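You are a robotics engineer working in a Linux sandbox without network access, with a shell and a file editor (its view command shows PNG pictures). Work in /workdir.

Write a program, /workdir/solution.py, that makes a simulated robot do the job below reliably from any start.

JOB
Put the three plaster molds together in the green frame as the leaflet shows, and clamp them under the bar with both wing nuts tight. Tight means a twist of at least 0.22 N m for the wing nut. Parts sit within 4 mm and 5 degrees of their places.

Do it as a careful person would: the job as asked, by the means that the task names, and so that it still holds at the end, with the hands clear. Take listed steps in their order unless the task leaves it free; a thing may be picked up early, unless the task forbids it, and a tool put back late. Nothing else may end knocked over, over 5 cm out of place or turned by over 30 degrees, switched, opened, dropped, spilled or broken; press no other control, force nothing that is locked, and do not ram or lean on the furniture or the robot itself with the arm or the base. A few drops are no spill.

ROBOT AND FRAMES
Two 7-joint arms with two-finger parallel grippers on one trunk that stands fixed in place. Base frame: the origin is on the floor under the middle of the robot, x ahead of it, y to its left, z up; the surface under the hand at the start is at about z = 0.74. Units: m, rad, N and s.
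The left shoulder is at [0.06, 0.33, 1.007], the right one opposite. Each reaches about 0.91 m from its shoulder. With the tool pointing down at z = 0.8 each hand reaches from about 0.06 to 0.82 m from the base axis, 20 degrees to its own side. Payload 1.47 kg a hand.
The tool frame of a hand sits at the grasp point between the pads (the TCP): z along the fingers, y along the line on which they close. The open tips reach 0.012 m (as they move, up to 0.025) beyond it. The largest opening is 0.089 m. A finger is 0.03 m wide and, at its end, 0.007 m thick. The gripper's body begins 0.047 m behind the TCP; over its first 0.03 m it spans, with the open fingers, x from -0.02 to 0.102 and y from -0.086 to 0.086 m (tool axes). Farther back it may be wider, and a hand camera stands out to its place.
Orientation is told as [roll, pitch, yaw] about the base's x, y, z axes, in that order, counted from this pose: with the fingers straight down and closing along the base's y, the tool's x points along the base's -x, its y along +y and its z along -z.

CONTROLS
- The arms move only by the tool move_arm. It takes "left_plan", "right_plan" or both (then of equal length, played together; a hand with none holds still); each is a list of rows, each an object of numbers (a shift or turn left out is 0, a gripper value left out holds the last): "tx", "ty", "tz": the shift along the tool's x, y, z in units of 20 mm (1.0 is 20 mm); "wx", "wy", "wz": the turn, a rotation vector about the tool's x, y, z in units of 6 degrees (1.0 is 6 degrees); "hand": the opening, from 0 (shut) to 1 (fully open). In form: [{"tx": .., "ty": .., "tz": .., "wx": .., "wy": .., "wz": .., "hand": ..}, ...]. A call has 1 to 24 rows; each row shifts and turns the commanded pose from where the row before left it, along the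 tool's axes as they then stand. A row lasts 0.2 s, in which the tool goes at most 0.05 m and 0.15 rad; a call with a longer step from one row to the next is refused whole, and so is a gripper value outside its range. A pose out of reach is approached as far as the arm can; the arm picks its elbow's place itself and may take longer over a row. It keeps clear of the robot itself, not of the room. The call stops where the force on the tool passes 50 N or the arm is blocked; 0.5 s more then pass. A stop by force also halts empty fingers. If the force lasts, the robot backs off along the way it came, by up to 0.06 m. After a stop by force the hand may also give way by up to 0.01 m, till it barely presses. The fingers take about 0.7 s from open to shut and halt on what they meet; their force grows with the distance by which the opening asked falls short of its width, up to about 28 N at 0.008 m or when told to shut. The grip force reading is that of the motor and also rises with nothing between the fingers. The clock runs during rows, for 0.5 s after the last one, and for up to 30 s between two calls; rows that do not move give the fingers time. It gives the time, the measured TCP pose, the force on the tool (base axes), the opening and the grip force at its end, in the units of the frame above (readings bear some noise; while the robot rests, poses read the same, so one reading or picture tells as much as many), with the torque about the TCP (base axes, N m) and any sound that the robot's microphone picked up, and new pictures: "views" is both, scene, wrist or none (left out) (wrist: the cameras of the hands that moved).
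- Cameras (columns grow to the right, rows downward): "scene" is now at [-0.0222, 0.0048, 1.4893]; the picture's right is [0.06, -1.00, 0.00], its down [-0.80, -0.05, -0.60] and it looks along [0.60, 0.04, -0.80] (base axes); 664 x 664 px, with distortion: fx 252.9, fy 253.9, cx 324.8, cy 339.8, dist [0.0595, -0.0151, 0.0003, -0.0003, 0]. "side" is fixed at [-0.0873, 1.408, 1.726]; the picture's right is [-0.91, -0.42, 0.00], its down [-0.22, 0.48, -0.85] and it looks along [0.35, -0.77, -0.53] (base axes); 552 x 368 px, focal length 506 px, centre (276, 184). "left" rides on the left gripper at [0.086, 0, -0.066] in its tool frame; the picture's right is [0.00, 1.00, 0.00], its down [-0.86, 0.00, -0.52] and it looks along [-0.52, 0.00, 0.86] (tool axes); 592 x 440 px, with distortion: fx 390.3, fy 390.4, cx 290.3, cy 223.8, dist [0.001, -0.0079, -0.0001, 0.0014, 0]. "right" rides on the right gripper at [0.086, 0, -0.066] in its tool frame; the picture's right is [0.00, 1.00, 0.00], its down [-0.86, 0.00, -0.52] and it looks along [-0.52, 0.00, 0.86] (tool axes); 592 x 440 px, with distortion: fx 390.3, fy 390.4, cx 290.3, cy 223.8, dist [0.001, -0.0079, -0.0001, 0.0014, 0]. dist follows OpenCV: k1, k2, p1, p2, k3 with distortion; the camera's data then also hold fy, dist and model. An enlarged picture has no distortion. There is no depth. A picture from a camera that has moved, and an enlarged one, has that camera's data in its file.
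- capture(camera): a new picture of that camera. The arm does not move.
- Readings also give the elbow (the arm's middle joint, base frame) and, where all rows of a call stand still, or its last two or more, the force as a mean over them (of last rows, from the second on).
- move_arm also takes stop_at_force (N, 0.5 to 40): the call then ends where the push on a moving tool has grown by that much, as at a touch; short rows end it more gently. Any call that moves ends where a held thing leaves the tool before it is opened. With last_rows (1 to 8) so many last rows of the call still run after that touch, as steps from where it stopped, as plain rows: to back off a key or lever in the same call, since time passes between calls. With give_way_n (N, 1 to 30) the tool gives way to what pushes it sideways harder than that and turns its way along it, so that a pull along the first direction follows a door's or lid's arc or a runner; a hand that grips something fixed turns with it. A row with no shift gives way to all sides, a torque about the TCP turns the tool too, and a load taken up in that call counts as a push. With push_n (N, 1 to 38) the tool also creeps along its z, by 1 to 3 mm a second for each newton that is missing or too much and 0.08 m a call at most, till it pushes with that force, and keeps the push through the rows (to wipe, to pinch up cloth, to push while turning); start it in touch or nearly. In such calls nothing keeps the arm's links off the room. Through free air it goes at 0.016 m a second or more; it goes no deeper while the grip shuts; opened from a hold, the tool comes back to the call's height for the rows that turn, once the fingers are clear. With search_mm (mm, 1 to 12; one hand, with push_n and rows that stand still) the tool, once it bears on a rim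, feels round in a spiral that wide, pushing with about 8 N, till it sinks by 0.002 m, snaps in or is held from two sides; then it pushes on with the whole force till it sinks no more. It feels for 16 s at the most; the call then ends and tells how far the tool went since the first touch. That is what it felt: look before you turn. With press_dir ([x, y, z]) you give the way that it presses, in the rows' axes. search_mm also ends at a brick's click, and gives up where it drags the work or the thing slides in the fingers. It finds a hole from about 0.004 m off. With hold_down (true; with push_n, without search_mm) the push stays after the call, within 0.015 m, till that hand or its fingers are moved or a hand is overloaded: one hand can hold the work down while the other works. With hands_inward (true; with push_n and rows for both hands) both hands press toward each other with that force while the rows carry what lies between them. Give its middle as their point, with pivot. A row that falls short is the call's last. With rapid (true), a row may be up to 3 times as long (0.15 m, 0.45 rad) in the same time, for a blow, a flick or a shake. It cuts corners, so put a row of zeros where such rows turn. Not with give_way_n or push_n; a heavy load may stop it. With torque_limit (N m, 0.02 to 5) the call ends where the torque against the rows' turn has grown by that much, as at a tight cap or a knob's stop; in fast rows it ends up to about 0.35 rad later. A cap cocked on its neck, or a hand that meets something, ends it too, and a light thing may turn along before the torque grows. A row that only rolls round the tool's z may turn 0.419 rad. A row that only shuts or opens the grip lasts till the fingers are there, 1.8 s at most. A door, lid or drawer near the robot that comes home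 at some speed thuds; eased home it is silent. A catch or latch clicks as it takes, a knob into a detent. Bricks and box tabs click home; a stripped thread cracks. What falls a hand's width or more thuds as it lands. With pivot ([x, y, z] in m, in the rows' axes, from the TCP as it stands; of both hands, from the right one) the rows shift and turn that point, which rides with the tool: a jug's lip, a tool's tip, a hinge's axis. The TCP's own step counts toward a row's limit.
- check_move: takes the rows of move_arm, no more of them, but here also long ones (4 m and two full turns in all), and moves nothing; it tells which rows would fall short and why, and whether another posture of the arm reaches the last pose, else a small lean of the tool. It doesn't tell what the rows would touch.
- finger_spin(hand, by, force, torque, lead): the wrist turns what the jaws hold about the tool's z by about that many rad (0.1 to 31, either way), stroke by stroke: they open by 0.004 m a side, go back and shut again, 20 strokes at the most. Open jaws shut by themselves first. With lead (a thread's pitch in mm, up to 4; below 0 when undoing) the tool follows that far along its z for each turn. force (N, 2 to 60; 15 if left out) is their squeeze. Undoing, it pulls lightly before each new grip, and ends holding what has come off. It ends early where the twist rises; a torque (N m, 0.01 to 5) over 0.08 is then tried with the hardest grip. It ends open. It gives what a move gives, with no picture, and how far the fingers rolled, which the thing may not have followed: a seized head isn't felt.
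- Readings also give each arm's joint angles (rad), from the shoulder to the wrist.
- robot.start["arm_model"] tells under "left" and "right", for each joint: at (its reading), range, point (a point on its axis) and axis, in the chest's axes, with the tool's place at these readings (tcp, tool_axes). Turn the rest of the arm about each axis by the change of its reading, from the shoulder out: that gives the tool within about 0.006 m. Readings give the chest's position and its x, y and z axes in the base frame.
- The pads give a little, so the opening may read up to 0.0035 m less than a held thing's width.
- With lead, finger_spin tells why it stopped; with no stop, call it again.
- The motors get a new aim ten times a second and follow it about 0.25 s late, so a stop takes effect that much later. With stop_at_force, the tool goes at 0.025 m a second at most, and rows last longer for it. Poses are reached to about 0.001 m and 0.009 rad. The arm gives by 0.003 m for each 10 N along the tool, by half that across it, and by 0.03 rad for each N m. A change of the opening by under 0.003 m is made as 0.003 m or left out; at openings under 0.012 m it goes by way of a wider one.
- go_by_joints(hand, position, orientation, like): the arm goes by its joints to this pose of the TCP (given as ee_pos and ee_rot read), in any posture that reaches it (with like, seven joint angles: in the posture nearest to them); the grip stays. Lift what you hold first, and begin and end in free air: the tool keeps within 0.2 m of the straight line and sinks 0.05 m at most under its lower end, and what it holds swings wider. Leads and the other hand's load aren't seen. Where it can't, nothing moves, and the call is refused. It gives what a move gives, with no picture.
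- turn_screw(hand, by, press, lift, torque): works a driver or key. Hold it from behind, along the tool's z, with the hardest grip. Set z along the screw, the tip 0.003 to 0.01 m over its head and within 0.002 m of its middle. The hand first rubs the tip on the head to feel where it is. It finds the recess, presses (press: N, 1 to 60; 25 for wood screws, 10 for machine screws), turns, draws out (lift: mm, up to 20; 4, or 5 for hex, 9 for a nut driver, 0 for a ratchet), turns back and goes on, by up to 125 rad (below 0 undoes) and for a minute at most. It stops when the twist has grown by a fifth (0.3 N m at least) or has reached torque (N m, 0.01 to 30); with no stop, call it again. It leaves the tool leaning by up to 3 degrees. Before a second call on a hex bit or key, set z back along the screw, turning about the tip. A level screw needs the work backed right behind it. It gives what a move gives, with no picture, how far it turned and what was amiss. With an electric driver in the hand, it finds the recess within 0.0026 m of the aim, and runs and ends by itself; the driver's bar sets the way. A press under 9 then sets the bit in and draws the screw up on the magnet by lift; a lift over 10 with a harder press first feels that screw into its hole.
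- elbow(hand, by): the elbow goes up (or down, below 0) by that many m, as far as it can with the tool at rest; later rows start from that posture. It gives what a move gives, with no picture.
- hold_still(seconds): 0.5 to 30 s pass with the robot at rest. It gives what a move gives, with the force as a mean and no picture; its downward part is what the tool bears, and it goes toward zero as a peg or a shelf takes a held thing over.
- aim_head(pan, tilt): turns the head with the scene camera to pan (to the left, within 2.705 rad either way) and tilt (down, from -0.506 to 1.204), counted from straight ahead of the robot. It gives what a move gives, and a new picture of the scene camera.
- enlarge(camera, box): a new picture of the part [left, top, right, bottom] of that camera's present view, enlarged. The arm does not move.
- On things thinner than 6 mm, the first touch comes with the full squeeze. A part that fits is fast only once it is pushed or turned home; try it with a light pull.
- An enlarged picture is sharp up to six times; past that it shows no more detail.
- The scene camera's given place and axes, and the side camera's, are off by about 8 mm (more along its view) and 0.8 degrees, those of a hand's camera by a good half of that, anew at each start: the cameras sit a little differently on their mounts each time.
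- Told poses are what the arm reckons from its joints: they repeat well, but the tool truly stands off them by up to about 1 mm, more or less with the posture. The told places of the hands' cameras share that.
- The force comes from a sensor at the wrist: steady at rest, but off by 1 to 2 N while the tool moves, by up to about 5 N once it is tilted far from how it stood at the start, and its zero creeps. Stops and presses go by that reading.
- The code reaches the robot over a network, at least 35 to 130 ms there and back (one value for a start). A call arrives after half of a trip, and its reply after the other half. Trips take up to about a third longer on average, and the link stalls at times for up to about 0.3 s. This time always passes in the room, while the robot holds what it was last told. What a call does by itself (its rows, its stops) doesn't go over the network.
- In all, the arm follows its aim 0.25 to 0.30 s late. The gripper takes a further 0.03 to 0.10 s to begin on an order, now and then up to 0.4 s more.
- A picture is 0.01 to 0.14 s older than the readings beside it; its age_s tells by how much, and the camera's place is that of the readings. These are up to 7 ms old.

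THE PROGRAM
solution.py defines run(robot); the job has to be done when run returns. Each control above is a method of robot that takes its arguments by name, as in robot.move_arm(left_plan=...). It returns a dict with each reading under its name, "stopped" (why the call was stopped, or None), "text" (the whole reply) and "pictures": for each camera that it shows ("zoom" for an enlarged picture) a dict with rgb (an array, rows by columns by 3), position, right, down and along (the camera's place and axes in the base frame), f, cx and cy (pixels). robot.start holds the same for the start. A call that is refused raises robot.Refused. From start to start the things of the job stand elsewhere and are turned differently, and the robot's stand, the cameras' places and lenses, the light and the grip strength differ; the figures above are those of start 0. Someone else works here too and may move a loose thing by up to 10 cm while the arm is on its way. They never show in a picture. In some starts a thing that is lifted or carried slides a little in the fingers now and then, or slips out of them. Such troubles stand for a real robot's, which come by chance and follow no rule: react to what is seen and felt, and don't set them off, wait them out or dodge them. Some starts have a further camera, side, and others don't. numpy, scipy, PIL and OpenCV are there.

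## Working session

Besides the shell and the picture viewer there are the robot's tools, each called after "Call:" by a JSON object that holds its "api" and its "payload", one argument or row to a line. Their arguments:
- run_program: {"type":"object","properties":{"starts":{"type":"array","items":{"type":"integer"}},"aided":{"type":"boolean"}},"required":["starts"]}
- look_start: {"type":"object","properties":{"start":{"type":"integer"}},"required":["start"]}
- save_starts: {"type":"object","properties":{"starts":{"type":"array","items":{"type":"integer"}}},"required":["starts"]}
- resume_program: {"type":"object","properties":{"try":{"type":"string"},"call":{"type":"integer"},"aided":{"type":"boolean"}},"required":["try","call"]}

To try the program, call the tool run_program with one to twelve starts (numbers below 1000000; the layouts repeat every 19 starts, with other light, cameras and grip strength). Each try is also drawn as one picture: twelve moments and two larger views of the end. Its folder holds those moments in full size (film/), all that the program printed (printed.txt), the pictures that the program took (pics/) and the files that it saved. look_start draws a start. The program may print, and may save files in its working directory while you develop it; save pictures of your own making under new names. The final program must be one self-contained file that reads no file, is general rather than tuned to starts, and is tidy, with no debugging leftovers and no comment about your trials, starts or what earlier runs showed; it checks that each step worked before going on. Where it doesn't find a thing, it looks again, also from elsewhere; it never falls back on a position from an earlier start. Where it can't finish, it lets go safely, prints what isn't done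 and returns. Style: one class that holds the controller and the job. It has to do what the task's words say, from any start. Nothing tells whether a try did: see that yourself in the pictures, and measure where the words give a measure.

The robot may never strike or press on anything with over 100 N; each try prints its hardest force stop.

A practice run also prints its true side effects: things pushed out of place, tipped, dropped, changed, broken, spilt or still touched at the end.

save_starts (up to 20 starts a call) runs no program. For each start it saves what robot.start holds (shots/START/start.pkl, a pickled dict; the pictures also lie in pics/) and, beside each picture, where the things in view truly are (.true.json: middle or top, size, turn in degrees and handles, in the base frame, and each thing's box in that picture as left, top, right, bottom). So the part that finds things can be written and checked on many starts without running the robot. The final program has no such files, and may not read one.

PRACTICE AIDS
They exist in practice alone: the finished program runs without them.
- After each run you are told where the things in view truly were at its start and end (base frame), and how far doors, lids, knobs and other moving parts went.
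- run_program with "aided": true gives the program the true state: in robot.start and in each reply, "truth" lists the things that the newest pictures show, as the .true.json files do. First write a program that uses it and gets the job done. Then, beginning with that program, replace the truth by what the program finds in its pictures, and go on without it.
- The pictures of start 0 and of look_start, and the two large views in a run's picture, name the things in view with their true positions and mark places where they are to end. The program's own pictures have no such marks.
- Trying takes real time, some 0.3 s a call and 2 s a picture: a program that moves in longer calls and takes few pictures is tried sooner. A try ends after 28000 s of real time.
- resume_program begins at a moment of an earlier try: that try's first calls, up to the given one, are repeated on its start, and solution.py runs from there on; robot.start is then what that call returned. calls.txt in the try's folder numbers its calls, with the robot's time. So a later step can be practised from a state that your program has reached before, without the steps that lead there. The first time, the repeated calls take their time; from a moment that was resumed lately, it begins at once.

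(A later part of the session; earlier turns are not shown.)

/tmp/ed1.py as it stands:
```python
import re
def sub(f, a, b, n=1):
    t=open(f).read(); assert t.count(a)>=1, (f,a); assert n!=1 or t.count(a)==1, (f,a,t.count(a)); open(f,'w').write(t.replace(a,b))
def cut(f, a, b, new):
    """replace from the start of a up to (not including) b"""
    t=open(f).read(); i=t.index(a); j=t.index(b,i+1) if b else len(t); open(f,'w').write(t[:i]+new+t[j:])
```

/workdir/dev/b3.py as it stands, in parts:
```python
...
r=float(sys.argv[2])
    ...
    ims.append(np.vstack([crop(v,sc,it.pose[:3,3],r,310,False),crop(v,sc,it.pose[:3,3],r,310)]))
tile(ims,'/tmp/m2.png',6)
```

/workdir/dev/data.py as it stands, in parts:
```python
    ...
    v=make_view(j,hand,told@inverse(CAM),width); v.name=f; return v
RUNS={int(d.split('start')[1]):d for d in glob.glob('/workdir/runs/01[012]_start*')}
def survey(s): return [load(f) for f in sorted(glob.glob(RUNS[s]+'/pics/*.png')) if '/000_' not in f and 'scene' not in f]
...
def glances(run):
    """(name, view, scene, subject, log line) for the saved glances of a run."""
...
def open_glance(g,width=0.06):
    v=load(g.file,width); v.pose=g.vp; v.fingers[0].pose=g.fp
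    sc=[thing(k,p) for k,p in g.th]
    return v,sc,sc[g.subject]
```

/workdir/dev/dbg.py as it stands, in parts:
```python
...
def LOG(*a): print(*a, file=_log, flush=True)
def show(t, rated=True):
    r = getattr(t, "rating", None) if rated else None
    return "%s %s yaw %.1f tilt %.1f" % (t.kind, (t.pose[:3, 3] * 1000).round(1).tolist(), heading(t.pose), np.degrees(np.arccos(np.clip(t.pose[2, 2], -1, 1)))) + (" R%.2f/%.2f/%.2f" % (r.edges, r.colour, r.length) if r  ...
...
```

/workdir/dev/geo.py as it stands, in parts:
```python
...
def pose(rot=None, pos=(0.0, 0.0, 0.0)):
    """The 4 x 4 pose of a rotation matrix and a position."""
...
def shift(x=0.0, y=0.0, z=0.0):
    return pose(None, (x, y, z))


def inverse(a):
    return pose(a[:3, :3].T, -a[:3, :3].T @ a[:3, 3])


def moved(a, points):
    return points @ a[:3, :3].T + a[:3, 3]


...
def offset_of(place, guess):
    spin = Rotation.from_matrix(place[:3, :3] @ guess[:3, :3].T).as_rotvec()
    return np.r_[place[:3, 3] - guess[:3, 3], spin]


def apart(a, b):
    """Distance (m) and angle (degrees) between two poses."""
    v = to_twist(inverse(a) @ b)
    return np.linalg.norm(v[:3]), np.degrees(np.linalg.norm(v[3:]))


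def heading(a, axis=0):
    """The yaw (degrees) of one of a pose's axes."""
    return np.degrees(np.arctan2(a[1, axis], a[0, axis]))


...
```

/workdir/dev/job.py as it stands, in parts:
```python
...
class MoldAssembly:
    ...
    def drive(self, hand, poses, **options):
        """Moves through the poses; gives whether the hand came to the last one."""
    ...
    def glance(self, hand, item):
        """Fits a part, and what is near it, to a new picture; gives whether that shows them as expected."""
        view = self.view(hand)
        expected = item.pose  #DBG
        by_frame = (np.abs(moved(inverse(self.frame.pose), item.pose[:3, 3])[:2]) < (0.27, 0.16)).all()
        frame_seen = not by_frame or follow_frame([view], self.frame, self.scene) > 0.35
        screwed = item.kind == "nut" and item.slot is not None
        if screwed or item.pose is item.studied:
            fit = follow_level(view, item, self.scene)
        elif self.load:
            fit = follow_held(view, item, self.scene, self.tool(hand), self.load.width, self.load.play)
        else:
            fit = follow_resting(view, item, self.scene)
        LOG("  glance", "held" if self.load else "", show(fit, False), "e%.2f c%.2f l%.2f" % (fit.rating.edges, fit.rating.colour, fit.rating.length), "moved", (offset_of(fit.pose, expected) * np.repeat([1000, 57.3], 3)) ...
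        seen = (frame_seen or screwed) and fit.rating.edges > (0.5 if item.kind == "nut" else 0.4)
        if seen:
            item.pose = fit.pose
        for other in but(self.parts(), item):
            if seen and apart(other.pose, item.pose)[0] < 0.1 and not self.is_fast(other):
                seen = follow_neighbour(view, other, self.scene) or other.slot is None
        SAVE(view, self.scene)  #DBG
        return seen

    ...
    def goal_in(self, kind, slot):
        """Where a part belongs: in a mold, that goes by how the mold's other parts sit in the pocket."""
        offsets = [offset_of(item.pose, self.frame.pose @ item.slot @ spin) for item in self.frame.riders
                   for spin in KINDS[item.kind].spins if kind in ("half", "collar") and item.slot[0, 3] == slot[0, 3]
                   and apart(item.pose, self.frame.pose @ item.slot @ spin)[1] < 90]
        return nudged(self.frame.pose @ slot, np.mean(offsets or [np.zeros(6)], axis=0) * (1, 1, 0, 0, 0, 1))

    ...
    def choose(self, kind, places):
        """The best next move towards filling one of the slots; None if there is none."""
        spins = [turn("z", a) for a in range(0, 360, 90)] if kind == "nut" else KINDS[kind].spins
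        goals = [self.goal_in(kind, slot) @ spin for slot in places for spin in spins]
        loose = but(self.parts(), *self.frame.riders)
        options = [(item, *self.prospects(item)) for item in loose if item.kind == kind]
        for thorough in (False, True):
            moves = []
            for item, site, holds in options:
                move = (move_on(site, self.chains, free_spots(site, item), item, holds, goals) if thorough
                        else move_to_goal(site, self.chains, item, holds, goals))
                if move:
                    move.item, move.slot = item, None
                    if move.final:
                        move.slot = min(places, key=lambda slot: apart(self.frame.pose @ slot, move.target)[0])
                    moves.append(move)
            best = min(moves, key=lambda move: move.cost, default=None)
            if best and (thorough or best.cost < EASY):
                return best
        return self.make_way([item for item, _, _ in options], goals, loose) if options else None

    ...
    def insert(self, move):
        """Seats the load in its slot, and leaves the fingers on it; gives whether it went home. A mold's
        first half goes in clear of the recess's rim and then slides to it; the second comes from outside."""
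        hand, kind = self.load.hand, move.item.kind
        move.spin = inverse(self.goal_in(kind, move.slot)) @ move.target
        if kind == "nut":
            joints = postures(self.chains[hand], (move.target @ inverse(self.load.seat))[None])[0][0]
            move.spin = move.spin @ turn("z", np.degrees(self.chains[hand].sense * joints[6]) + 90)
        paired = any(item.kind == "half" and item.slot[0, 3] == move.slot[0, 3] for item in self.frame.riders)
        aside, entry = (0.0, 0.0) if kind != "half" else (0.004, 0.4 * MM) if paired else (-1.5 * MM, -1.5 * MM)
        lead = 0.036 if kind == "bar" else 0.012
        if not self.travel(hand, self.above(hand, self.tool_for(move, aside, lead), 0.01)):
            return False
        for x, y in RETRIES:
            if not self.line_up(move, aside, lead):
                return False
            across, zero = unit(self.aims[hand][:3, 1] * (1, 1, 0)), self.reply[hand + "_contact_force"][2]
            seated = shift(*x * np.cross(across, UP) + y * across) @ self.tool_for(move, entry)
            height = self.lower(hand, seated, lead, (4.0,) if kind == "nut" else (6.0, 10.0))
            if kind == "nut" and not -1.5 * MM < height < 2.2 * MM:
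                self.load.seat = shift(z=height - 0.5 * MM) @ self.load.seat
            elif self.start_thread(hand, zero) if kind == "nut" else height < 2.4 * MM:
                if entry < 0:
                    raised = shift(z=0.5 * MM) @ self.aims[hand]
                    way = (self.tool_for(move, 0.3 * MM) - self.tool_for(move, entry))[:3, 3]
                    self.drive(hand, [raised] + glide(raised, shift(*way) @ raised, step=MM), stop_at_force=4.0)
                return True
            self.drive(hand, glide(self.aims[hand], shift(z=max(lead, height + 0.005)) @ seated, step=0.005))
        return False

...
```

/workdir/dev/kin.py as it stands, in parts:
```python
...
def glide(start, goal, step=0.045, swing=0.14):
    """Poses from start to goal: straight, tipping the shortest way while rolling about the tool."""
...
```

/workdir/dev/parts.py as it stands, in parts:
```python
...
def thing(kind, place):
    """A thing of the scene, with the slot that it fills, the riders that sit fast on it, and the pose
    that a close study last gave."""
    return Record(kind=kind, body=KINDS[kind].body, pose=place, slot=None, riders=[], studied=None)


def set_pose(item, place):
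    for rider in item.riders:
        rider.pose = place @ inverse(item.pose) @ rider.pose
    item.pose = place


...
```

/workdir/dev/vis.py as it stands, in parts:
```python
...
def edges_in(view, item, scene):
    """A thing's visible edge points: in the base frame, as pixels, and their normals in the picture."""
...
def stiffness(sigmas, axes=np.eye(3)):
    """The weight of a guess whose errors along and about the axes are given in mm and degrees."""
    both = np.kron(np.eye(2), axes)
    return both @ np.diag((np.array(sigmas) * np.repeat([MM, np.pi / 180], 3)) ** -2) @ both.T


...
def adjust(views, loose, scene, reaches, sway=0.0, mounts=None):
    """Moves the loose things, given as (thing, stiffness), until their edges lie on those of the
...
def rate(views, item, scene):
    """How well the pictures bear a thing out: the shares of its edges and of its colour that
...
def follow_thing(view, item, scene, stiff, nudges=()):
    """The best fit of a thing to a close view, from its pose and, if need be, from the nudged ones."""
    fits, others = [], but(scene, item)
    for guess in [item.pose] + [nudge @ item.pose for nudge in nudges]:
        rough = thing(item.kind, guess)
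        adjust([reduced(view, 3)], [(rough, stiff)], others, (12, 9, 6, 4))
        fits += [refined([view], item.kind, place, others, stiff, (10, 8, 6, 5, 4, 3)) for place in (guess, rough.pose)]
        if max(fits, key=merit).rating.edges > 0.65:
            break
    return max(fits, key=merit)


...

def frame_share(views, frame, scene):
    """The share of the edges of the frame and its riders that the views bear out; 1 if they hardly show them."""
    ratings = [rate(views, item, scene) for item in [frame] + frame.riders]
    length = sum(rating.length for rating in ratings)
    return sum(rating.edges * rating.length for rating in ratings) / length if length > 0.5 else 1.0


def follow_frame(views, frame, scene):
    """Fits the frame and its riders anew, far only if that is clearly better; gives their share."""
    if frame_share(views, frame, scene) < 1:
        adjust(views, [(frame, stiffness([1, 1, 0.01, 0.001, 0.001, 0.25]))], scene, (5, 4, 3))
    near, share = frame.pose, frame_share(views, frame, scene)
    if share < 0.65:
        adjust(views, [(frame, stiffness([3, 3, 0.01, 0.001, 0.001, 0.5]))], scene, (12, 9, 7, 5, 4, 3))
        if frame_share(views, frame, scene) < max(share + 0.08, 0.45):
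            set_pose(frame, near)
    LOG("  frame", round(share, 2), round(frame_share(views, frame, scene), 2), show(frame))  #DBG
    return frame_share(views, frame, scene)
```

```bash
cd /workdir/dev; cat b3.py; cat > /tmp/n3.py <<'E'
from data import *
import sys
ims=[]
for run,ns in (('029_start55',['g049','g060','g074']),('029_start51',None),('029_start50',None),('028_start39',None)):
    G=glances('/workdir/runs/'+run)
    ns=ns or [n for n,g in G.items() if 'held bar' in g.line][:1]
    for n in ns:
        v,sc,it=open_glance(G[n],0.044)
        im=np.clip(v.image,0,255).astype(np.uint8).copy()
        for t in sc:
            for q in edges_in(v,t,sc)[1]: cv2.circle(im,(int(q[0]*16),int(q[1]*16)),20,(255,0,0) if t is not it else (0,0,255),-1,cv2.LINE_AA,4)
        ims.append(im)
        print(run,n,[(t.kind,round(r.length,2),round(r.edges,2)) for t in sc for r in [rate([v],t,sc)] if r.length>0])
cv2.imwrite('/tmp/m2.png',np.vstack([np.hstack(ims[:3]),np.hstack(ims[3:6])])[...,::-1])
E
./py /tmp/n3.py
```

```text
from data import *
run=sys.argv[1]; G=glances(run); ims=[]
r=float(sys.argv[2])
for n in sys.argv[3:]:
    v,sc,it=open_glance(G['g%03d'%int(n)])
    ims.append(np.vstack([crop(v,sc,it.pose[:3,3],r,310,False),crop(v,sc,it.pose[:3,3],r,310)]))
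tile(ims,'/tmp/m2.png',6)
029_start55 g049 [('board', 0.56, np.float64(0.24)), ('leaflet', 0.31, np.float64(0.34)), ('bar', 0.33, np.float64(0.82)), ('collar', 0.05, np.float64(0.85)), ('collar', 0.13, np.float64(0.65)), ('nut', 0.03, np.float64(0.35))]
029_start55 g060 [('board', 0.64, np.float64(0.6)), ('leaflet', 0.33, np.float64(0.14)), ('bar', 0.29, np.float64(0.89)), ('collar', 0.03, np.float64(0.89)), ('collar', 0.06, np.float64(0.87)), ('collar', 0.14, np.float64(0.78)), ('nut', 0.25, np.float64(0.22))]
029_start55 g074 [('board', 0.61, np.float64(0.16)), ('leaflet', 0.33, np.float64(0.42)), ('bar', 0.27, np.float64(0.74)), ('collar', 0.07, np.float64(0.82)), ('collar', 0.12, np.float64(0.85)), ('nut', 0.24, np.float64(0.64))]
029_start51 g046 [('board', 0.66, np.float64(0.65)), ('leaflet', 0.19, np.float64(0.6)), ('bar', 0.33, np.float64(0.9)), ('collar', 0.03, np.float64(0.49)), ('collar', 0.05, np.float64(0.83)), ('collar', 0.12, np.float64(0.69)), ('nut', 0.04, np.float64(0.32)), ('nut', 0.06, np.float64(0.36))]
029_start50 g046 [('board', 0.62, np.float64(0.42)), ('leaflet', 0.28, np.float64(0.95)), ('bar', 0.34, np.float64(0.77)), ('collar', 0.06, np.float64(0.48)), ('collar', 0.14, np.float64(0.39)), ('nut', 0.27, np.float64(0.47))]
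028_start39 g043 [('board', 0.66, np.float64(0.87)), ('leaflet', 0.34, np.float64(0.39)), ('bar', 0.36, np.float64(0.93)), ('collar', 0.13, np.float64(0.45)), ('collar', 0.07, np.float64(0.39)), ('half', 0.04, np.float64(0.46)), ('nut', 0.06, np.float64(0.51)), ('nut', 0.25, np.float64(0.56))]
```

View /tmp/m2.png

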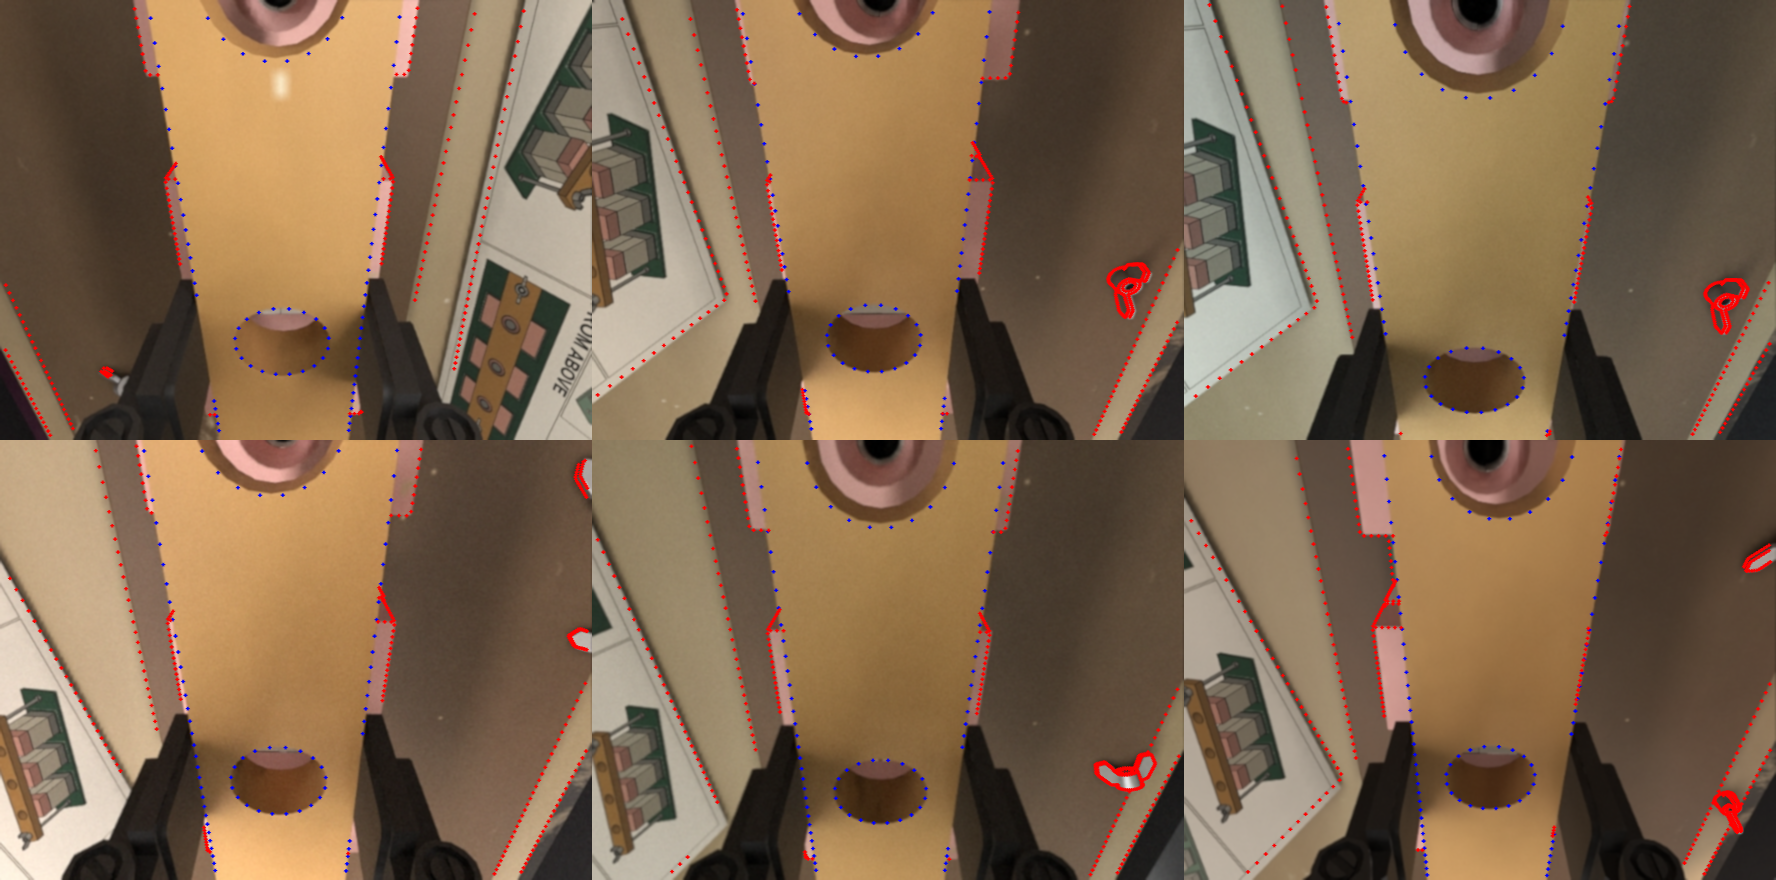

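```bash
cd /workdir/dev; cat > /tmp/n3.py <<'E'
from data import *
import sys,os
for run in sorted(os.listdir('/workdir/runs')):
    if run[:3] not in ('021','022','028','029'): continue
    try: G=glances('/workdir/runs/'+run)
    except Exception as e: print(run,e); continue
    names=list(G); prev=None; out=[]
    L=open('/workdir/runs/%s/log.txt'%run).read().split('\n')
    for n in names:
        if 'held bar' not in G[n].line:
            prev=n; continue
        v,sc,it=open_glance(G[n],0.044)
        old=[thing(k,p) for k,p in G[prev].th]
        frame=old[0]; frame.riders=[t for t in old if t.kind in('foot','half','collar')]
        scene=[t for t in old if t.kind!='bar']+[it]
        p0=frame.pose
        o0=inverse(frame.pose)@it.pose
        adjust([v],[(frame,stiffness([3,3,0.01,0.001,0.001,0.3]))],scene,(9,7,5,4,3))
        rs=[rate([v],t,scene) for t in [frame]+frame.riders]; ln=sum(r.length for r in rs)
        o=inverse(frame.pose)@it.pose
        i=[k for k,l in enumerate(L) if l.endswith('saved '+n)][0]
        nxt=[]
        for l in L[i+1:i+9]:
            if 'glance' in l: break
            if 'height' in l: nxt.append(l.replace('[',' ').split()[3])
        f=lambda o:'(%.1f %.1f %.2f)'%(o[0,3]*1000,o[1,3]*1000,(heading(o)+90)%180-90)
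        print(run,n,'old',f(o0),'fit',f(o),'len %.2f e %.2f'%(ln,sum(r.edges*r.length for r in rs)/ln),'then',nxt)
E
./py /tmp/n3.py
```

```text
021_start41 g049 old (0.2 -0.9 0.47) fit (0.1 -0.7 0.35) len 0.18 e 0.90 then ['-0.5']
021_start42 g043 old (1.2 0.5 -0.15) fit (0.9 0.1 -0.13) len 0.21 e 0.89 then ['-0.4']
021_start43 g041 old (0.1 0.1 0.47) fit (-0.3 1.4 0.46) len 0.18 e 0.89 then ['25.2', '-0.4']
021_start44 g050 old (1.4 -0.4 -0.42) fit (1.5 -0.0 -0.34) len 0.16 e 0.91 then ['-0.']
022_start44 g052 old (-0.3 0.2 -0.03) fit (-0.4 0.5 0.07) len 0.17 e 0.89 then ['-0.6']
022_start46 g049 old (1.0 -0.3 0.09) fit (0.4 -1.8 0.13) len 0.23 e 0.90 then ['-0.4']
022_start47 g042 old (-1.2 -0.4 0.58) fit (-1.3 -0.4 0.42) len 0.20 e 0.83 then ['-0.7']
022_start48 g042 old (0.3 -0.3 -0.19) fit (0.4 -0.1 -0.16) len 0.20 e 0.89 then ['0.']
028_start38 g045 old (1.0 -0.4 0.63) fit (0.3 -0.0 0.61) len 0.24 e 0.88 then ['10.6', '-1.']
028_start39 g043 old (1.4 -0.8 0.29) fit (1.2 -0.0 0.32) len 0.24 e 0.82 then ['26.', '26.']
028_start39 g044 old (2.1 -1.3 -0.18) fit (1.8 -0.5 -0.01) len 0.24 e 0.84 then ['25.8', '25.8']
028_start39 g045 old (1.5 -0.7 -0.14) fit (1.4 0.2 0.03) len 0.25 e 0.80 then ['-0.4']
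028_start40 g047 old (-0.0 0.2 0.16) fit (-0.6 -0.1 0.24) len 0.18 e 0.94 then ['-0.3']
028_start45 g049 old (1.0 -1.7 0.38) fit (1.2 -1.1 0.40) len 0.17 e 0.69 then ['26.', '26.']
028_start45 g050 old (1.5 -1.6 -0.02) fit (1.6 -1.0 -0.01) len 0.18 e 0.66 then ['25.9', '25.8']
028_start45 g051 old (1.8 -1.4 0.01) fit (1.9 -0.8 0.04) len 0.17 e 0.68 then ['-0.5']
028_start49 g041 old (-0.3 -0.2 0.29) fit (-0.6 0.8 0.35) len 0.20 e 0.81 then ['1.1']
028_start67 g045 old (1.1 -0.2 -0.36) fit (1.4 0.0 -0.17) len 0.20 e 0.90 then ['-0.5']
029_start50 g046 old (-0.5 0.3 0.16) fit (-0.9 1.1 0.09) len 0.19 e 0.86 then ['25.8', '25.3']
029_start50 g047 old (2.7 1.0 -0.21) fit (2.2 1.6 -0.31) len 0.19 e 0.88 then ['25.3', '24.1']
029_start50 g048 old (1.6 2.2 0.06) fit (1.3 2.6 -0.02) len 0.19 e 0.85 then ['25.9', '26.']
029_start50 g049 old (-0.5 1.2 0.11) fit (-0.9 1.9 0.04) len 0.20 e 0.88 then ['26.', '26.']
029_start50 g050 old (2.1 0.8 0.15) fit (1.6 1.4 0.08) len 0.19 e 0.86 then ['24.', '-0.5']
029_start51 g046 old (1.3 0.7 0.37) fit (1.3 1.2 0.27) len 0.21 e 0.88 then ['26.1', '26.1']
029_start51 g047 old (1.3 1.1 -0.07) fit (1.1 1.7 -0.23) len 0.21 e 0.89 then ['25.9', '25.9']
029_start51 g048 old (2.0 1.7 -0.05) fit (1.7 2.0 -0.13) len 0.21 e 0.90 then ['26.', '25.9']
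029_start51 g049 old (-0.2 2.4 0.04) fit (-0.3 2.7 -0.01) len 0.25 e 0.87 then ['25.9', '25.9']
029_start51 g050 old (3.8 1.5 -0.07) fit (3.6 2.1 -0.16) len 0.22 e 0.92 then ['25.9', '25.9']
029_start51 g051 old (2.0 0.3 -0.01) fit (1.7 0.8 -0.14) len 0.21 e 0.87 then ['25.8', '25.5']
029_start51 g052 old (1.6 3.2 -0.04) fit (1.0 3.0 0.14) len 0.24 e 0.85 then ['-0.8']
029_start52 g042 old (0.9 0.2 -0.31) fit (0.1 -1.3 -0.17) len 0.19 e 0.87 then ['-0.7']
029_start53 g066 old (1.3 -0.0 0.06) fit (0.8 -0.7 -0.31) len 0.20 e 0.84 then ['-0.3']
029_start54 g052 old (0.3 1.1 0.25) fit (-0.4 0.4 0.25) len 0.20 e 0.85 then ['-0.2']
029_start55 g049 old (0.9 2.7 0.19) fit (0.2 3.0 0.42) len 0.18 e 0.89 then ['25.8', '25.9']
029_start55 g050 old (0.2 3.6 -0.31) fit (-0.7 3.8 -0.11) len 0.18 e 0.91 then ['26.', '26.']
029_start55 g051 old (0.0 3.3 -0.23) fit (-0.8 3.6 -0.01) len 0.18 e 0.90 then ['25.9', '25.9']
029_start55 g052 old (0.9 3.6 -0.16) fit (0.2 4.0 0.02) len 0.19 e 0.87 then ['25.7', '25.8']
029_start55 g053 old (-1.7 3.5 -0.15) fit (-2.4 3.7 -0.02) len 0.18 e 0.85 then ['25.7', '25.7']
029_start55 g054 old (0.1 4.9 -0.13) fit (-0.6 5.0 0.05) len 0.18 e 0.87 then ['25.8', '25.8']
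029_start55 g055 old (1.2 2.1 -0.09) fit (0.4 2.4 0.10) len 0.18 e 0.87 then ['25.6', '25.9']
029_start55 g056 old (3.4 4.4 -0.20) fit (2.7 4.5 -0.01) len 0.18 e 0.86 then ['25.7', '25.7']
029_start55 g057 old (-260.3 4.3 -50.19) fit (-261.5 4.2 -50.17) len 0.10 e 0.83 then []
029_start55 g060 old (0.7 2.7 0.02) fit (1.2 2.5 0.04) len 0.22 e 0.90 then ['26.', '26.']
029_start55 g061 old (-0.6 2.5 0.04) fit (-0.1 2.4 0.07) len 0.22 e 0.91 then ['26.', '26.']
029_start55 g062 old (-1.8 2.2 0.06) fit (-1.1 2.3 0.05) len 0.22 e 0.90 then ['26.1', '26.2']
029_start55 g063 old (-2.3 2.3 0.05) fit (-1.7 2.3 0.06) len 0.19 e 0.90 then ['25.9', '25.9']
029_start55 g064 old (1.3 2.1 0.06) fit (2.0 2.2 0.07) len 0.22 e 0.90 then ['25.5', '11.8']
029_start55 g065 old (1.9 1.1 1.14) fit (2.6 1.1 1.17) len 0.19 e 0.90 then ['18.', '13.2']
029_start55 g066 old (3.3 1.8 0.35) fit (3.9 1.7 0.30) len 0.18 e 0.88 then ['16.9', '16.1']
029_start55 g067 old (0.8 -0.4 -0.35) fit (1.4 -0.3 -0.39) len 0.23 e 0.88 then []
029_start55 g068 old (1.3 0.4 -0.63) fit (2.1 0.4 -0.60) len 0.26 e 0.88 then []
029_start55 g069 old (1.0 0.4 -0.65) fit (1.9 0.4 -0.61) len 0.30 e 0.85 then []
029_start55 g070 old (-0.4 2.1 -0.08) fit (0.3 2.4 -0.07) len 0.26 e 0.90 then ['26.7', '26.5']
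029_start55 g071 old (-200.6 -132.2 -10.29) fit (-199.7 -131.6 -10.26) len 0.21 e 0.73 then []
029_start55 g074 old (0.4 0.7 0.23) fit (-0.0 0.5 0.17) len 0.19 e 0.90 then ['0.1']
029_start56 g043 old (1.5 0.2 0.27) fit (0.8 0.3 0.22) len 0.17 e 0.87 then ['-0.2']
029_start86 g042 old (1.0 -0.5 -0.18) fit (1.5 -0.5 -0.18) len 0.21 e 0.89 then ['-0.4']
```

```bash
cd /workdir/dev; cat > /tmp/n4.py <<'E'
from data import *
import sys,os,vis
def fs(views, frame, scene):
    ratings = [rate(views, item, scene) for item in [frame] + frame.riders]
    length = sum(rating.length for rating in ratings)
    return sum(rating.edges * rating.length for rating in ratings) / length if length > 0.12 else 1.0
vis.frame_share=fs
for run in sorted(os.listdir('/workdir/runs')):
    if run[:3] not in ('029',): continue
    G=glances('/workdir/runs/'+run)
    L=open('/workdir/runs/%s/log.txt'%run).read().split('\n')
    for n in G:
        i=[k for k,l in enumerate(L) if l.endswith('saved '+n)][0]
        if not any('frame 1.0 1.0' in l for l in L[i-2:i]) or 'held bar' in G[n].line: continue
        w=0.004 if 'held nut' in G[n].line else 0.06
        v,sc,it=open_glance(G[n],w)
        frame=sc[0]; frame.riders=[t for t in sc[2:] if t.kind in('foot','half','collar','bar') and t is not it and (np.abs(moved(inverse(frame.pose),t.pose[:3,3]))[:2]<(0.12,0.03)).all()]
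        ln=sum(rate([v],t,sc).length for t in [frame]+frame.riders)
        p0=frame.pose; s0=fs([v],frame,sc)
        s=vis.follow_frame([v],frame,sc)
        print(run,n,G[n].line[8:20],'len %.2f share %.2f %.2f'%(ln,s0,s),(offset_of(frame.pose,p0)*1000)[:2].round(1),round(np.degrees(offset_of(frame.pose,p0)[5]),2))
E
./py /tmp/n4.py | awk '{print}' | head -100
```

```text
029_start50 g028   half [451. len 0.42 share 0.43 0.72 [0.2 0.3] 0.04
029_start50 g062  held nut [4 len 0.12 share 1.00 1.00 [0. 0.] 0.0
029_start50 g063   nut [475.5 len 0.36 share 0.15 0.66 [-0.5  1.1] -0.09
029_start50 g064   nut [475.2 len 0.35 share 0.17 0.66 [-1.6  1.3] -0.17
029_start51 g057  held nut [3 len 0.00 share 1.00 1.00 [0. 0.] 0.0
029_start51 g058   nut [354.9 len 0.19 share 0.31 0.47 [-0.4  0.2] -0.08
029_start51 g062   nut [354.5 len 0.29 share 0.67 0.70 [-0.  -0.2] 0.05
029_start51 g071  held nut [3 len 0.36 share 0.34 0.43 [0.5 0.1] 0.01
029_start52 g047   nut [438.4 len 0.32 share 0.56 0.60 [-0.2  0.2] 0.03
029_start52 g048  held nut [4 len 0.10 share 1.00 1.00 [0. 0.] 0.0
029_start52 g049   nut [435.0 len 0.29 share 0.53 0.73 [0.3 0.2] 0.07
029_start52 g054  held nut [4 len 0.14 share 0.40 0.55 [-0.4  0.2] 0.04
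029_start52 g055   nut [403.6 len 0.47 share 0.42 0.43 [-0.1 -0.1] -0.03
029_start53 g032  held half [ len 0.48 share 0.26 0.63 [1.4 0.5] 0.29
029_start53 g039   half [321. len 0.00 share 1.00 1.00 [0. 0.] 0.0
029_start53 g040   half [322. len 0.00 share 1.00 1.00 [0. 0.] 0.0
029_start53 g041   half [322. len 0.32 share 0.55 0.58 [-0.  -0.2] 0.05
029_start53 g043   half [327. len 0.00 share 1.00 1.00 [0. 0.] 0.0
029_start53 g044   half [329. len 0.17 share 0.28 0.72 [-2.2  0.2] 0.48
029_start53 g048   half [318. len 0.00 share 1.00 1.00 [0. 0.] 0.0
029_start53 g049  held half [ len 0.23 share 0.35 0.54 [-0.1 -0.2] -0.05
029_start53 g075  held nut [4 len 0.35 share 0.42 0.68 [-0.5  0.4] -0.08
029_start53 g081  held nut [3 len 0.08 share 1.00 1.00 [0. 0.] 0.0
029_start53 g082   nut [365.9 len 0.10 share 1.00 1.00 [0. 0.] 0.0
029_start53 g083   nut [365.1 len 0.15 share 0.64 0.71 [ 0.2 -0.1] 0.01
029_start53 g084  held nut [4 len 0.30 share 0.39 0.55 [-0.2  0.3] 0.01
029_start54 g013   half [449. len 0.36 share 0.61 0.63 [ 0.1 -0. ] -0.02
029_start54 g022   half [354. len 0.00 share 1.00 1.00 [0. 0.] 0.0
029_start54 g023   half [377. len 0.00 share 1.00 1.00 [0. 0.] 0.0
029_start54 g024   half [425. len 0.07 share 1.00 1.00 [0. 0.] 0.0
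029_start54 g055  held nut [3 len 0.15 share 0.71 0.72 [0. 0.] -0.03
029_start54 g064  held nut [3 len 0.08 share 1.00 1.00 [0. 0.] 0.0
029_start54 g065  held nut [3 len 0.11 share 1.00 1.00 [0. 0.] 0.0
029_start54 g066   nut [354.6 len 0.29 share 0.50 0.70 [-0.4  0.7] 0.03
029_start55 g011   half [590. len 0.22 share 0.33 0.76 [ 1.3 -0. ] 0.0
029_start55 g018   half [382. len 0.16 share 0.61 0.74 [0.  0.4] -0.03
029_start55 g021   half [452. len 0.44 share 0.43 0.67 [1.7 0.1] -0.02
029_start55 g024  held half [ len 0.00 share 1.00 1.00 [0. 0.] 0.0
029_start55 g058   bar [513.1 len 0.24 share 0.22 0.73 [ 1. -1.] -0.17
029_start55 g079   nut [362.0 len 0.00 share 1.00 1.00 [0. 0.] 0.0
029_start55 g080  held nut [3 len 0.00 share 1.00 1.00 [0. 0.] 0.0
029_start55 g081   nut [360.7 len 0.12 share 0.13 0.89 [-1.2  1.1] -0.19
029_start55 g083  held nut [3 len 0.00 share 1.00 1.00 [0. 0.] 0.0
029_start55 g084   nut [360.3 len 0.13 share 0.41 0.83 [-0.6  0.5] -0.11
029_start55 g088  held nut [5 len 0.20 share 0.80 0.80 [-0.   0.1] -0.01
029_start56 g015   half [471. len 0.24 share 0.43 0.86 [-1.3  0.2] -0.08
029_start56 g021   half [696. len 0.00 share 1.00 1.00 [0. 0.] 0.0
029_start56 g052  held nut [4 len 0.20 share 0.63 0.81 [-0.3 -0. ] -0.07
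029_start56 g053  held nut [4 len 0.35 share 0.59 0.62 [ 0.1 -0.1] -0.0
029_start86 g048  held nut [4 len 0.00 share 1.00 1.00 [0. 0.] 0.0
029_start86 g049   nut [412.7 len 0.00 share 1.00 1.00 [0. 0.] 0.0
029_start86 g050   nut [413.2 len 0.17 share 0.51 0.76 [ 0.3 -0.4] -0.04
```

```bash
cd /workdir/dev; cat > /tmp/e.py <<'E'
exec(open('/tmp/ed1.py').read())
sub('job.py','''                        move.slot = min(places, key=lambda slot: apart(self.frame.pose @ slot, move.target)[0])
''','''                        move.slot = min(places, key=lambda slot: apart(self.frame.pose @ slot, move.target)[0])
                        move.spin = inverse(self.goal_in(kind, move.slot)) @ move.target
''')
sub('job.py','''        move.spin = inverse(self.goal_in(kind, move.slot)) @ move.target
        if kind == "nut":''','''        if kind == "nut":''')
sub('job.py','''        frame_seen = not by_frame or follow_frame([view], self.frame, self.scene) > 0.35
''','''        frame_seen = not by_frame or follow_frame([view], self.frame, self.scene, 0.12 if self.load else 0.5) > 0.35
''')
cut('vis.py','def frame_share(','    LOG("  frame", round','''def frame_share(views, frame, scene, least):
    """The share of the edges of the frame and its riders that the views bear out; 1 if they show less
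    than the least length."""
    ratings = [rate(views, item, scene) for item in [frame] + frame.riders]
    length = sum(rating.length for rating in ratings)
    return sum(rating.edges * rating.length for rating in ratings) / length if length > least else 1.0


def follow_frame(views, frame, scene, least=0.5):
    """Fits the frame and its riders anew, far only if that is clearly better; gives their share."""
    if frame_share(views, frame, scene, least) < 1:
        adjust(views, [(frame, stiffness([1, 1, 0.01, 0.001, 0.001, 0.25]))], scene, (5, 4, 3))
    near, share = frame.pose, frame_share(views, frame, scene, least)
    if share < 0.65:
        adjust(views, [(frame, stiffness([3, 3, 0.01, 0.001, 0.001, 0.5]))], scene, (12, 9, 7, 5, 4, 3))
        if frame_share(views, frame, scene, 0.0) < max(share + 0.08, 0.45):
            set_pose(frame, near)
''')
sub('vis.py','round(frame_share(views, frame, scene), 2), show(frame))','round(frame_share(views, frame, scene, least), 2), show(frame))')
sub('vis.py','    return frame_share(views, frame, scene)','    return frame_share(views, frame, scene, least)')
sub('vis.py','''        if max(fits, key=merit).rating.edges > 0.65:
            break''','''        if max(fits, key=merit).rating.edges > 0.8:
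            break''')
sub('job.py','''            self.drive(hand, glide(self.aims[hand], shift(z=max(lead, height + 0.005)) @ seated, step=0.005))
''','''            clear = 0.06 if kind == "bar" else max(lead, height + 0.005)
            self.drive(hand, glide(self.aims[hand], shift(z=clear) @ seated, step=0.005))
''')
E
python /tmp/e.py; sed -n '/^def frame_share/,$p' vis.py; cd ../runs; ../dev/lg 029_start55 | grep -v "opened\|rolled" | awk '/t 1113.3/{f=1} /t 1254/{f=0} f' | cut -c1-190 | tail -30;  ../dev/lg 029_start55 | awk '/t 316.4/{f=1} /t 451.8/{f=0} f' | cut -c1-190 | tail -60
```

```text
def frame_share(views, frame, scene, least):
    """The share of the edges of the frame and its riders that the views bear out; 1 if they show less
    than the least length."""
    ratings = [rate(views, item, scene) for item in [frame] + frame.riders]
    length = sum(rating.length for rating in ratings)
    return sum(rating.edges * rating.length for rating in ratings) / length if length > least else 1.0


def follow_frame(views, frame, scene, least=0.5):
    """Fits the frame and its riders anew, far only if that is clearly better; gives their share."""
    if frame_share(views, frame, scene, least) < 1:
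        adjust(views, [(frame, stiffness([1, 1, 0.01, 0.001, 0.001, 0.25]))], scene, (5, 4, 3))
    near, share = frame.pose, frame_share(views, frame, scene, least)
    if share < 0.65:
        adjust(views, [(frame, stiffness([3, 3, 0.01, 0.001, 0.001, 0.5]))], scene, (12, 9, 7, 5, 4, 3))
        if frame_share(views, frame, scene, 0.0) < max(share + 0.08, 0.45):
            set_pose(frame, near)
    LOG("  frame", round(share, 2), round(frame_share(views, frame, scene, least), 2), show(frame))  #DBG
    return frame_share(views, frame, scene, least)
MOVE nut [360.7, -169.4, 759.2] yaw 0.2 tilt 119.0 right park 9.5 w 0.046  lean 54 31 to [ 0.36  -0.17   0.767] t 1148.8
  g082  nut [360.3, -169.5, 759.2] yaw 0.5 tilt 119.0 e0.91 c0.88 l0.25 moved [-0.4 -0.1  0.  -0.  -0.   0.4] dz -0.5
  depths [-0.9, -0.9, -0.9]
  stop stopped in row 11 (right hand): force [ 0.3 -0.1  0.4] [-0.07  0.03  0.03]
  floor at -0.0 1.4
  width 0.0461 0.046 [ 1.   0.1 -1. ]
  g083 held nut [359.7, -171.0, 791.8] yaw 3.3 tilt 32.5 e0.92 c0.59 l0.24 moved [ 0.2  0.1  0.  -1.8 -1.4  3.2] dz -0.1
  stop stopped in row 11 (right hand): force [-0.1  0.2  0.1] [0.02 0.02 0.09]
  down at [ 0.1 -0.5  0.2]
  g084  nut [360.3, -162.8, 764.0] yaw 2.6 tilt 0.0 e0.78 c0.67 l0.25 moved [0.3 7.2 0.  0.  0.  2.6] dz 0.1
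MOVE nut [360.3, -162.8, 764.0] yaw 2.6 tilt 0.0 left final 0.7 w 0.0033  lean 0 0 to [0.512 0.151 0.902] t 1183.3
  off 2.7 0.31
  elbow right 0.009 0.005 [  2. -48. -17. 128. -13.  98. -12.] [ -6. -47. -14. 128. -10.  97. -16.] [-0.12 -0.35  1.24] [0.0001 0.0573] 1.1 None
  g085  nut [358.3, -164.0, 764.0] yaw 1.6 tilt 0.0 e0.81 c0.79 l0.26 moved [-2.1 -1.2  0.  -0.   0.  -1. ] dz 0.2
  depths [-14.5, -14.5, -14.5]
  width 0.0041 0.0033 [-0.   0.4 -0.1]
  g086 held nut [510.3, 149.0, 913.5] yaw -112.1 tilt 0.4 e0.94 c0.36 l0.09 moved [-2.  -1.4  0.  -0.4  0.1 -0.2] dz 2.0
  poised [-0.1  0.3 -0.7  0.   0.1 -0.2]
  stop stopped in row 10 (left hand): force [-0.1 -0.5  0.3] [ 0.07 -0.06  0.02]
  height [-0.   0.1  0.8 -0.   0.  -0.2]
  pull -1.1 [-0.1 -0.1  0. ]
  pull 1.2 [-0.1 -0.1  0. ]
  pull 0.2 [-0.3 -0.3  1.6]
  pull 0.1 [-0.2 -1.7  3.6]
  g087 held nut [510.0, 143.8, 914.0] yaw -112.1 tilt 1.4 e0.95 c0.55 l0.07 moved [-3.  -7.8  0.  -1.2  0.6 -0.5] dz 3.4
  aside [0.535 0.235 0.764]
  g088 held nut [536.8, 238.1, 788.7] yaw -112.2 tilt 0.8 e0.88 c0.50 l0.07 moved [ 1.6  3.3  0.   0.5 -0.2  0. ] dz -1.7
  stop stopped in row 12 (left hand): force [-0.6 -0.5  0.6] [ 0.08 -0.09  0.02]
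  down at [ 2.2  3.  -0.4]
  g089  nut [539.3, 242.7, 764.0] yaw -111.2 tilt 0.0 e0.79 c0.82 l0.25 moved [ 4.3  7.7 -0.2  1.4 -0.3  0.8] dz -0.0
LOOK FOR [0.559 0.156 0.876] ['half'] t 316.4
  found half [556.3, 208.9, 785.0] yaw -88.8 tilt 0.0 R0.78/0.91/1.81
MOVE half [556.3, 208.9, 785.0] yaw -88.8 tilt 0.0 left final 0.7 w 0.052  lean 0 0 to [0.531 0.088 0.812] t 333.0
  g015  half [556.0, 209.1, 785.0] yaw -88.7 tilt 0.0 e0.87 c1.00 l0.62 moved [-0.4  0.1 -0.   0.   0.   0.1] dz 0.7
  depths [-19.0, -29.0, -29.0]
  width 0.0519 0.052 [-0.1 -0.2 -0.2]
  g016 held half [528.7, 87.0, 826.7] yaw -90.0 tilt 0.3 e0.99 c0.97 l0.26 moved [-0.8 -0.4  0.1 -0.1 -0.  -0.2] dz 1.0
  poised [-0.1  0.4  0.4 -0.3 -0.1 -0.3]
  stop stopped in row 10 (left hand): force [-0.6  0.2  0.3] [-0.01 -0.03  0.  ]
  height [0.  0.6 0.3 0.1 0.1 0.1]
  g017  half [530.7, 87.7, 812.0] yaw -89.4 tilt 0.0 e0.82 c0.99 l0.62 moved [ 0.3 -0.1 -0.8 -0.1 -0.1  0.3] dz 0.9
  misfit [0.6 0.  0.2]
MOVE half [382.0, 257.2, 785.0] yaw -74.9 tilt 0.0 left final 1.3 w 0.052  lean 0 0 to [0.531 0.    0.812] t 370.0
  g018  half [382.0, 257.9, 785.0] yaw -75.1 tilt 0.0 e0.84 c0.99 l0.61 moved [-0.1  0.7 -0.  -0.   0.  -0.2] dz 0.7
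  depths [-29.0, -29.0, -29.0]
  width 0.0519 0.052 [ 0.2  0.4 -0.1]
  g019 held half [528.6, -0.7, 825.8] yaw -89.5 tilt 0.5 e0.98 c0.97 l0.26 moved [-0.6 -0.6  0.   0.3  0.2  0. ] dz 0.8
  poised [-0.5 -0.3 -0.8 -0.   0.2 -0.4]
  stop stopped in row 10 (left hand): force [-0.3  0.2  0.2] [ 0.03 -0.02  0.  ]
  height [-0.2 -0.8  0.2 -0.   0.2  0.1]
  g020  half [530.8, -0.3, 812.0] yaw -89.5 tilt 0.0 e0.87 c1.00 l0.62 moved [ 0.1  0.3 -0.9  0.  -0.2 -0. ] dz 0.8
  misfit [1.  0.  0.1]
MOVE half [452.3, -240.8, 785.0] yaw 90.2 tilt 0.0 right final 0.7 w 0.052  lean 0 0 to [ 0.489 -0.088  0.812] t 402.7
  g021  half [452.3, -240.4, 785.0] yaw 90.3 tilt 0.0 e0.88 c0.99 l0.66 moved [ 0.   0.4  0.   0.  -0.   0.2] dz 0.8
  depths [-29.0, -29.0, -29.0]
  width 0.0519 0.052 [ 0.2 -0.2 -0.4]
  g022 held half [483.9, -88.3, 888.2] yaw 91.0 tilt 0.3 e0.93 c0.99 l0.51 moved [-0.8 -0.9  0.1  0.  -0.2 -0.1] dz 1.1
  g023 held half [484.4, -88.1, 823.5] yaw 90.9 tilt 0.2 e0.88 c0.99 l0.20 moved [-0.2  0.4  0.1 -0.   0.1  0. ] dz 1.1
  aside [ 0.525 -0.245  0.785]
  g024 held half [526.2, -245.4, 809.9] yaw 0.2 tilt 0.2 e0.84 c0.53 l0.50 moved [ 1.5 -0.2  0.  -0.  -0.   0. ] dz 0.7
  stop stopped in row 12 (right hand): force [0.5 0.1 0.4] [-0.02 -0.01  0.04]
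  down at [ 1.9 -0.5  0.2]
  g025  half [527.0, -245.3, 785.0] yaw 0.4 tilt 0.0 e0.87 c0.64 l0.69 moved [ 2.  -0.3  0.   0.  -0.   0.4] dz 1.1
```

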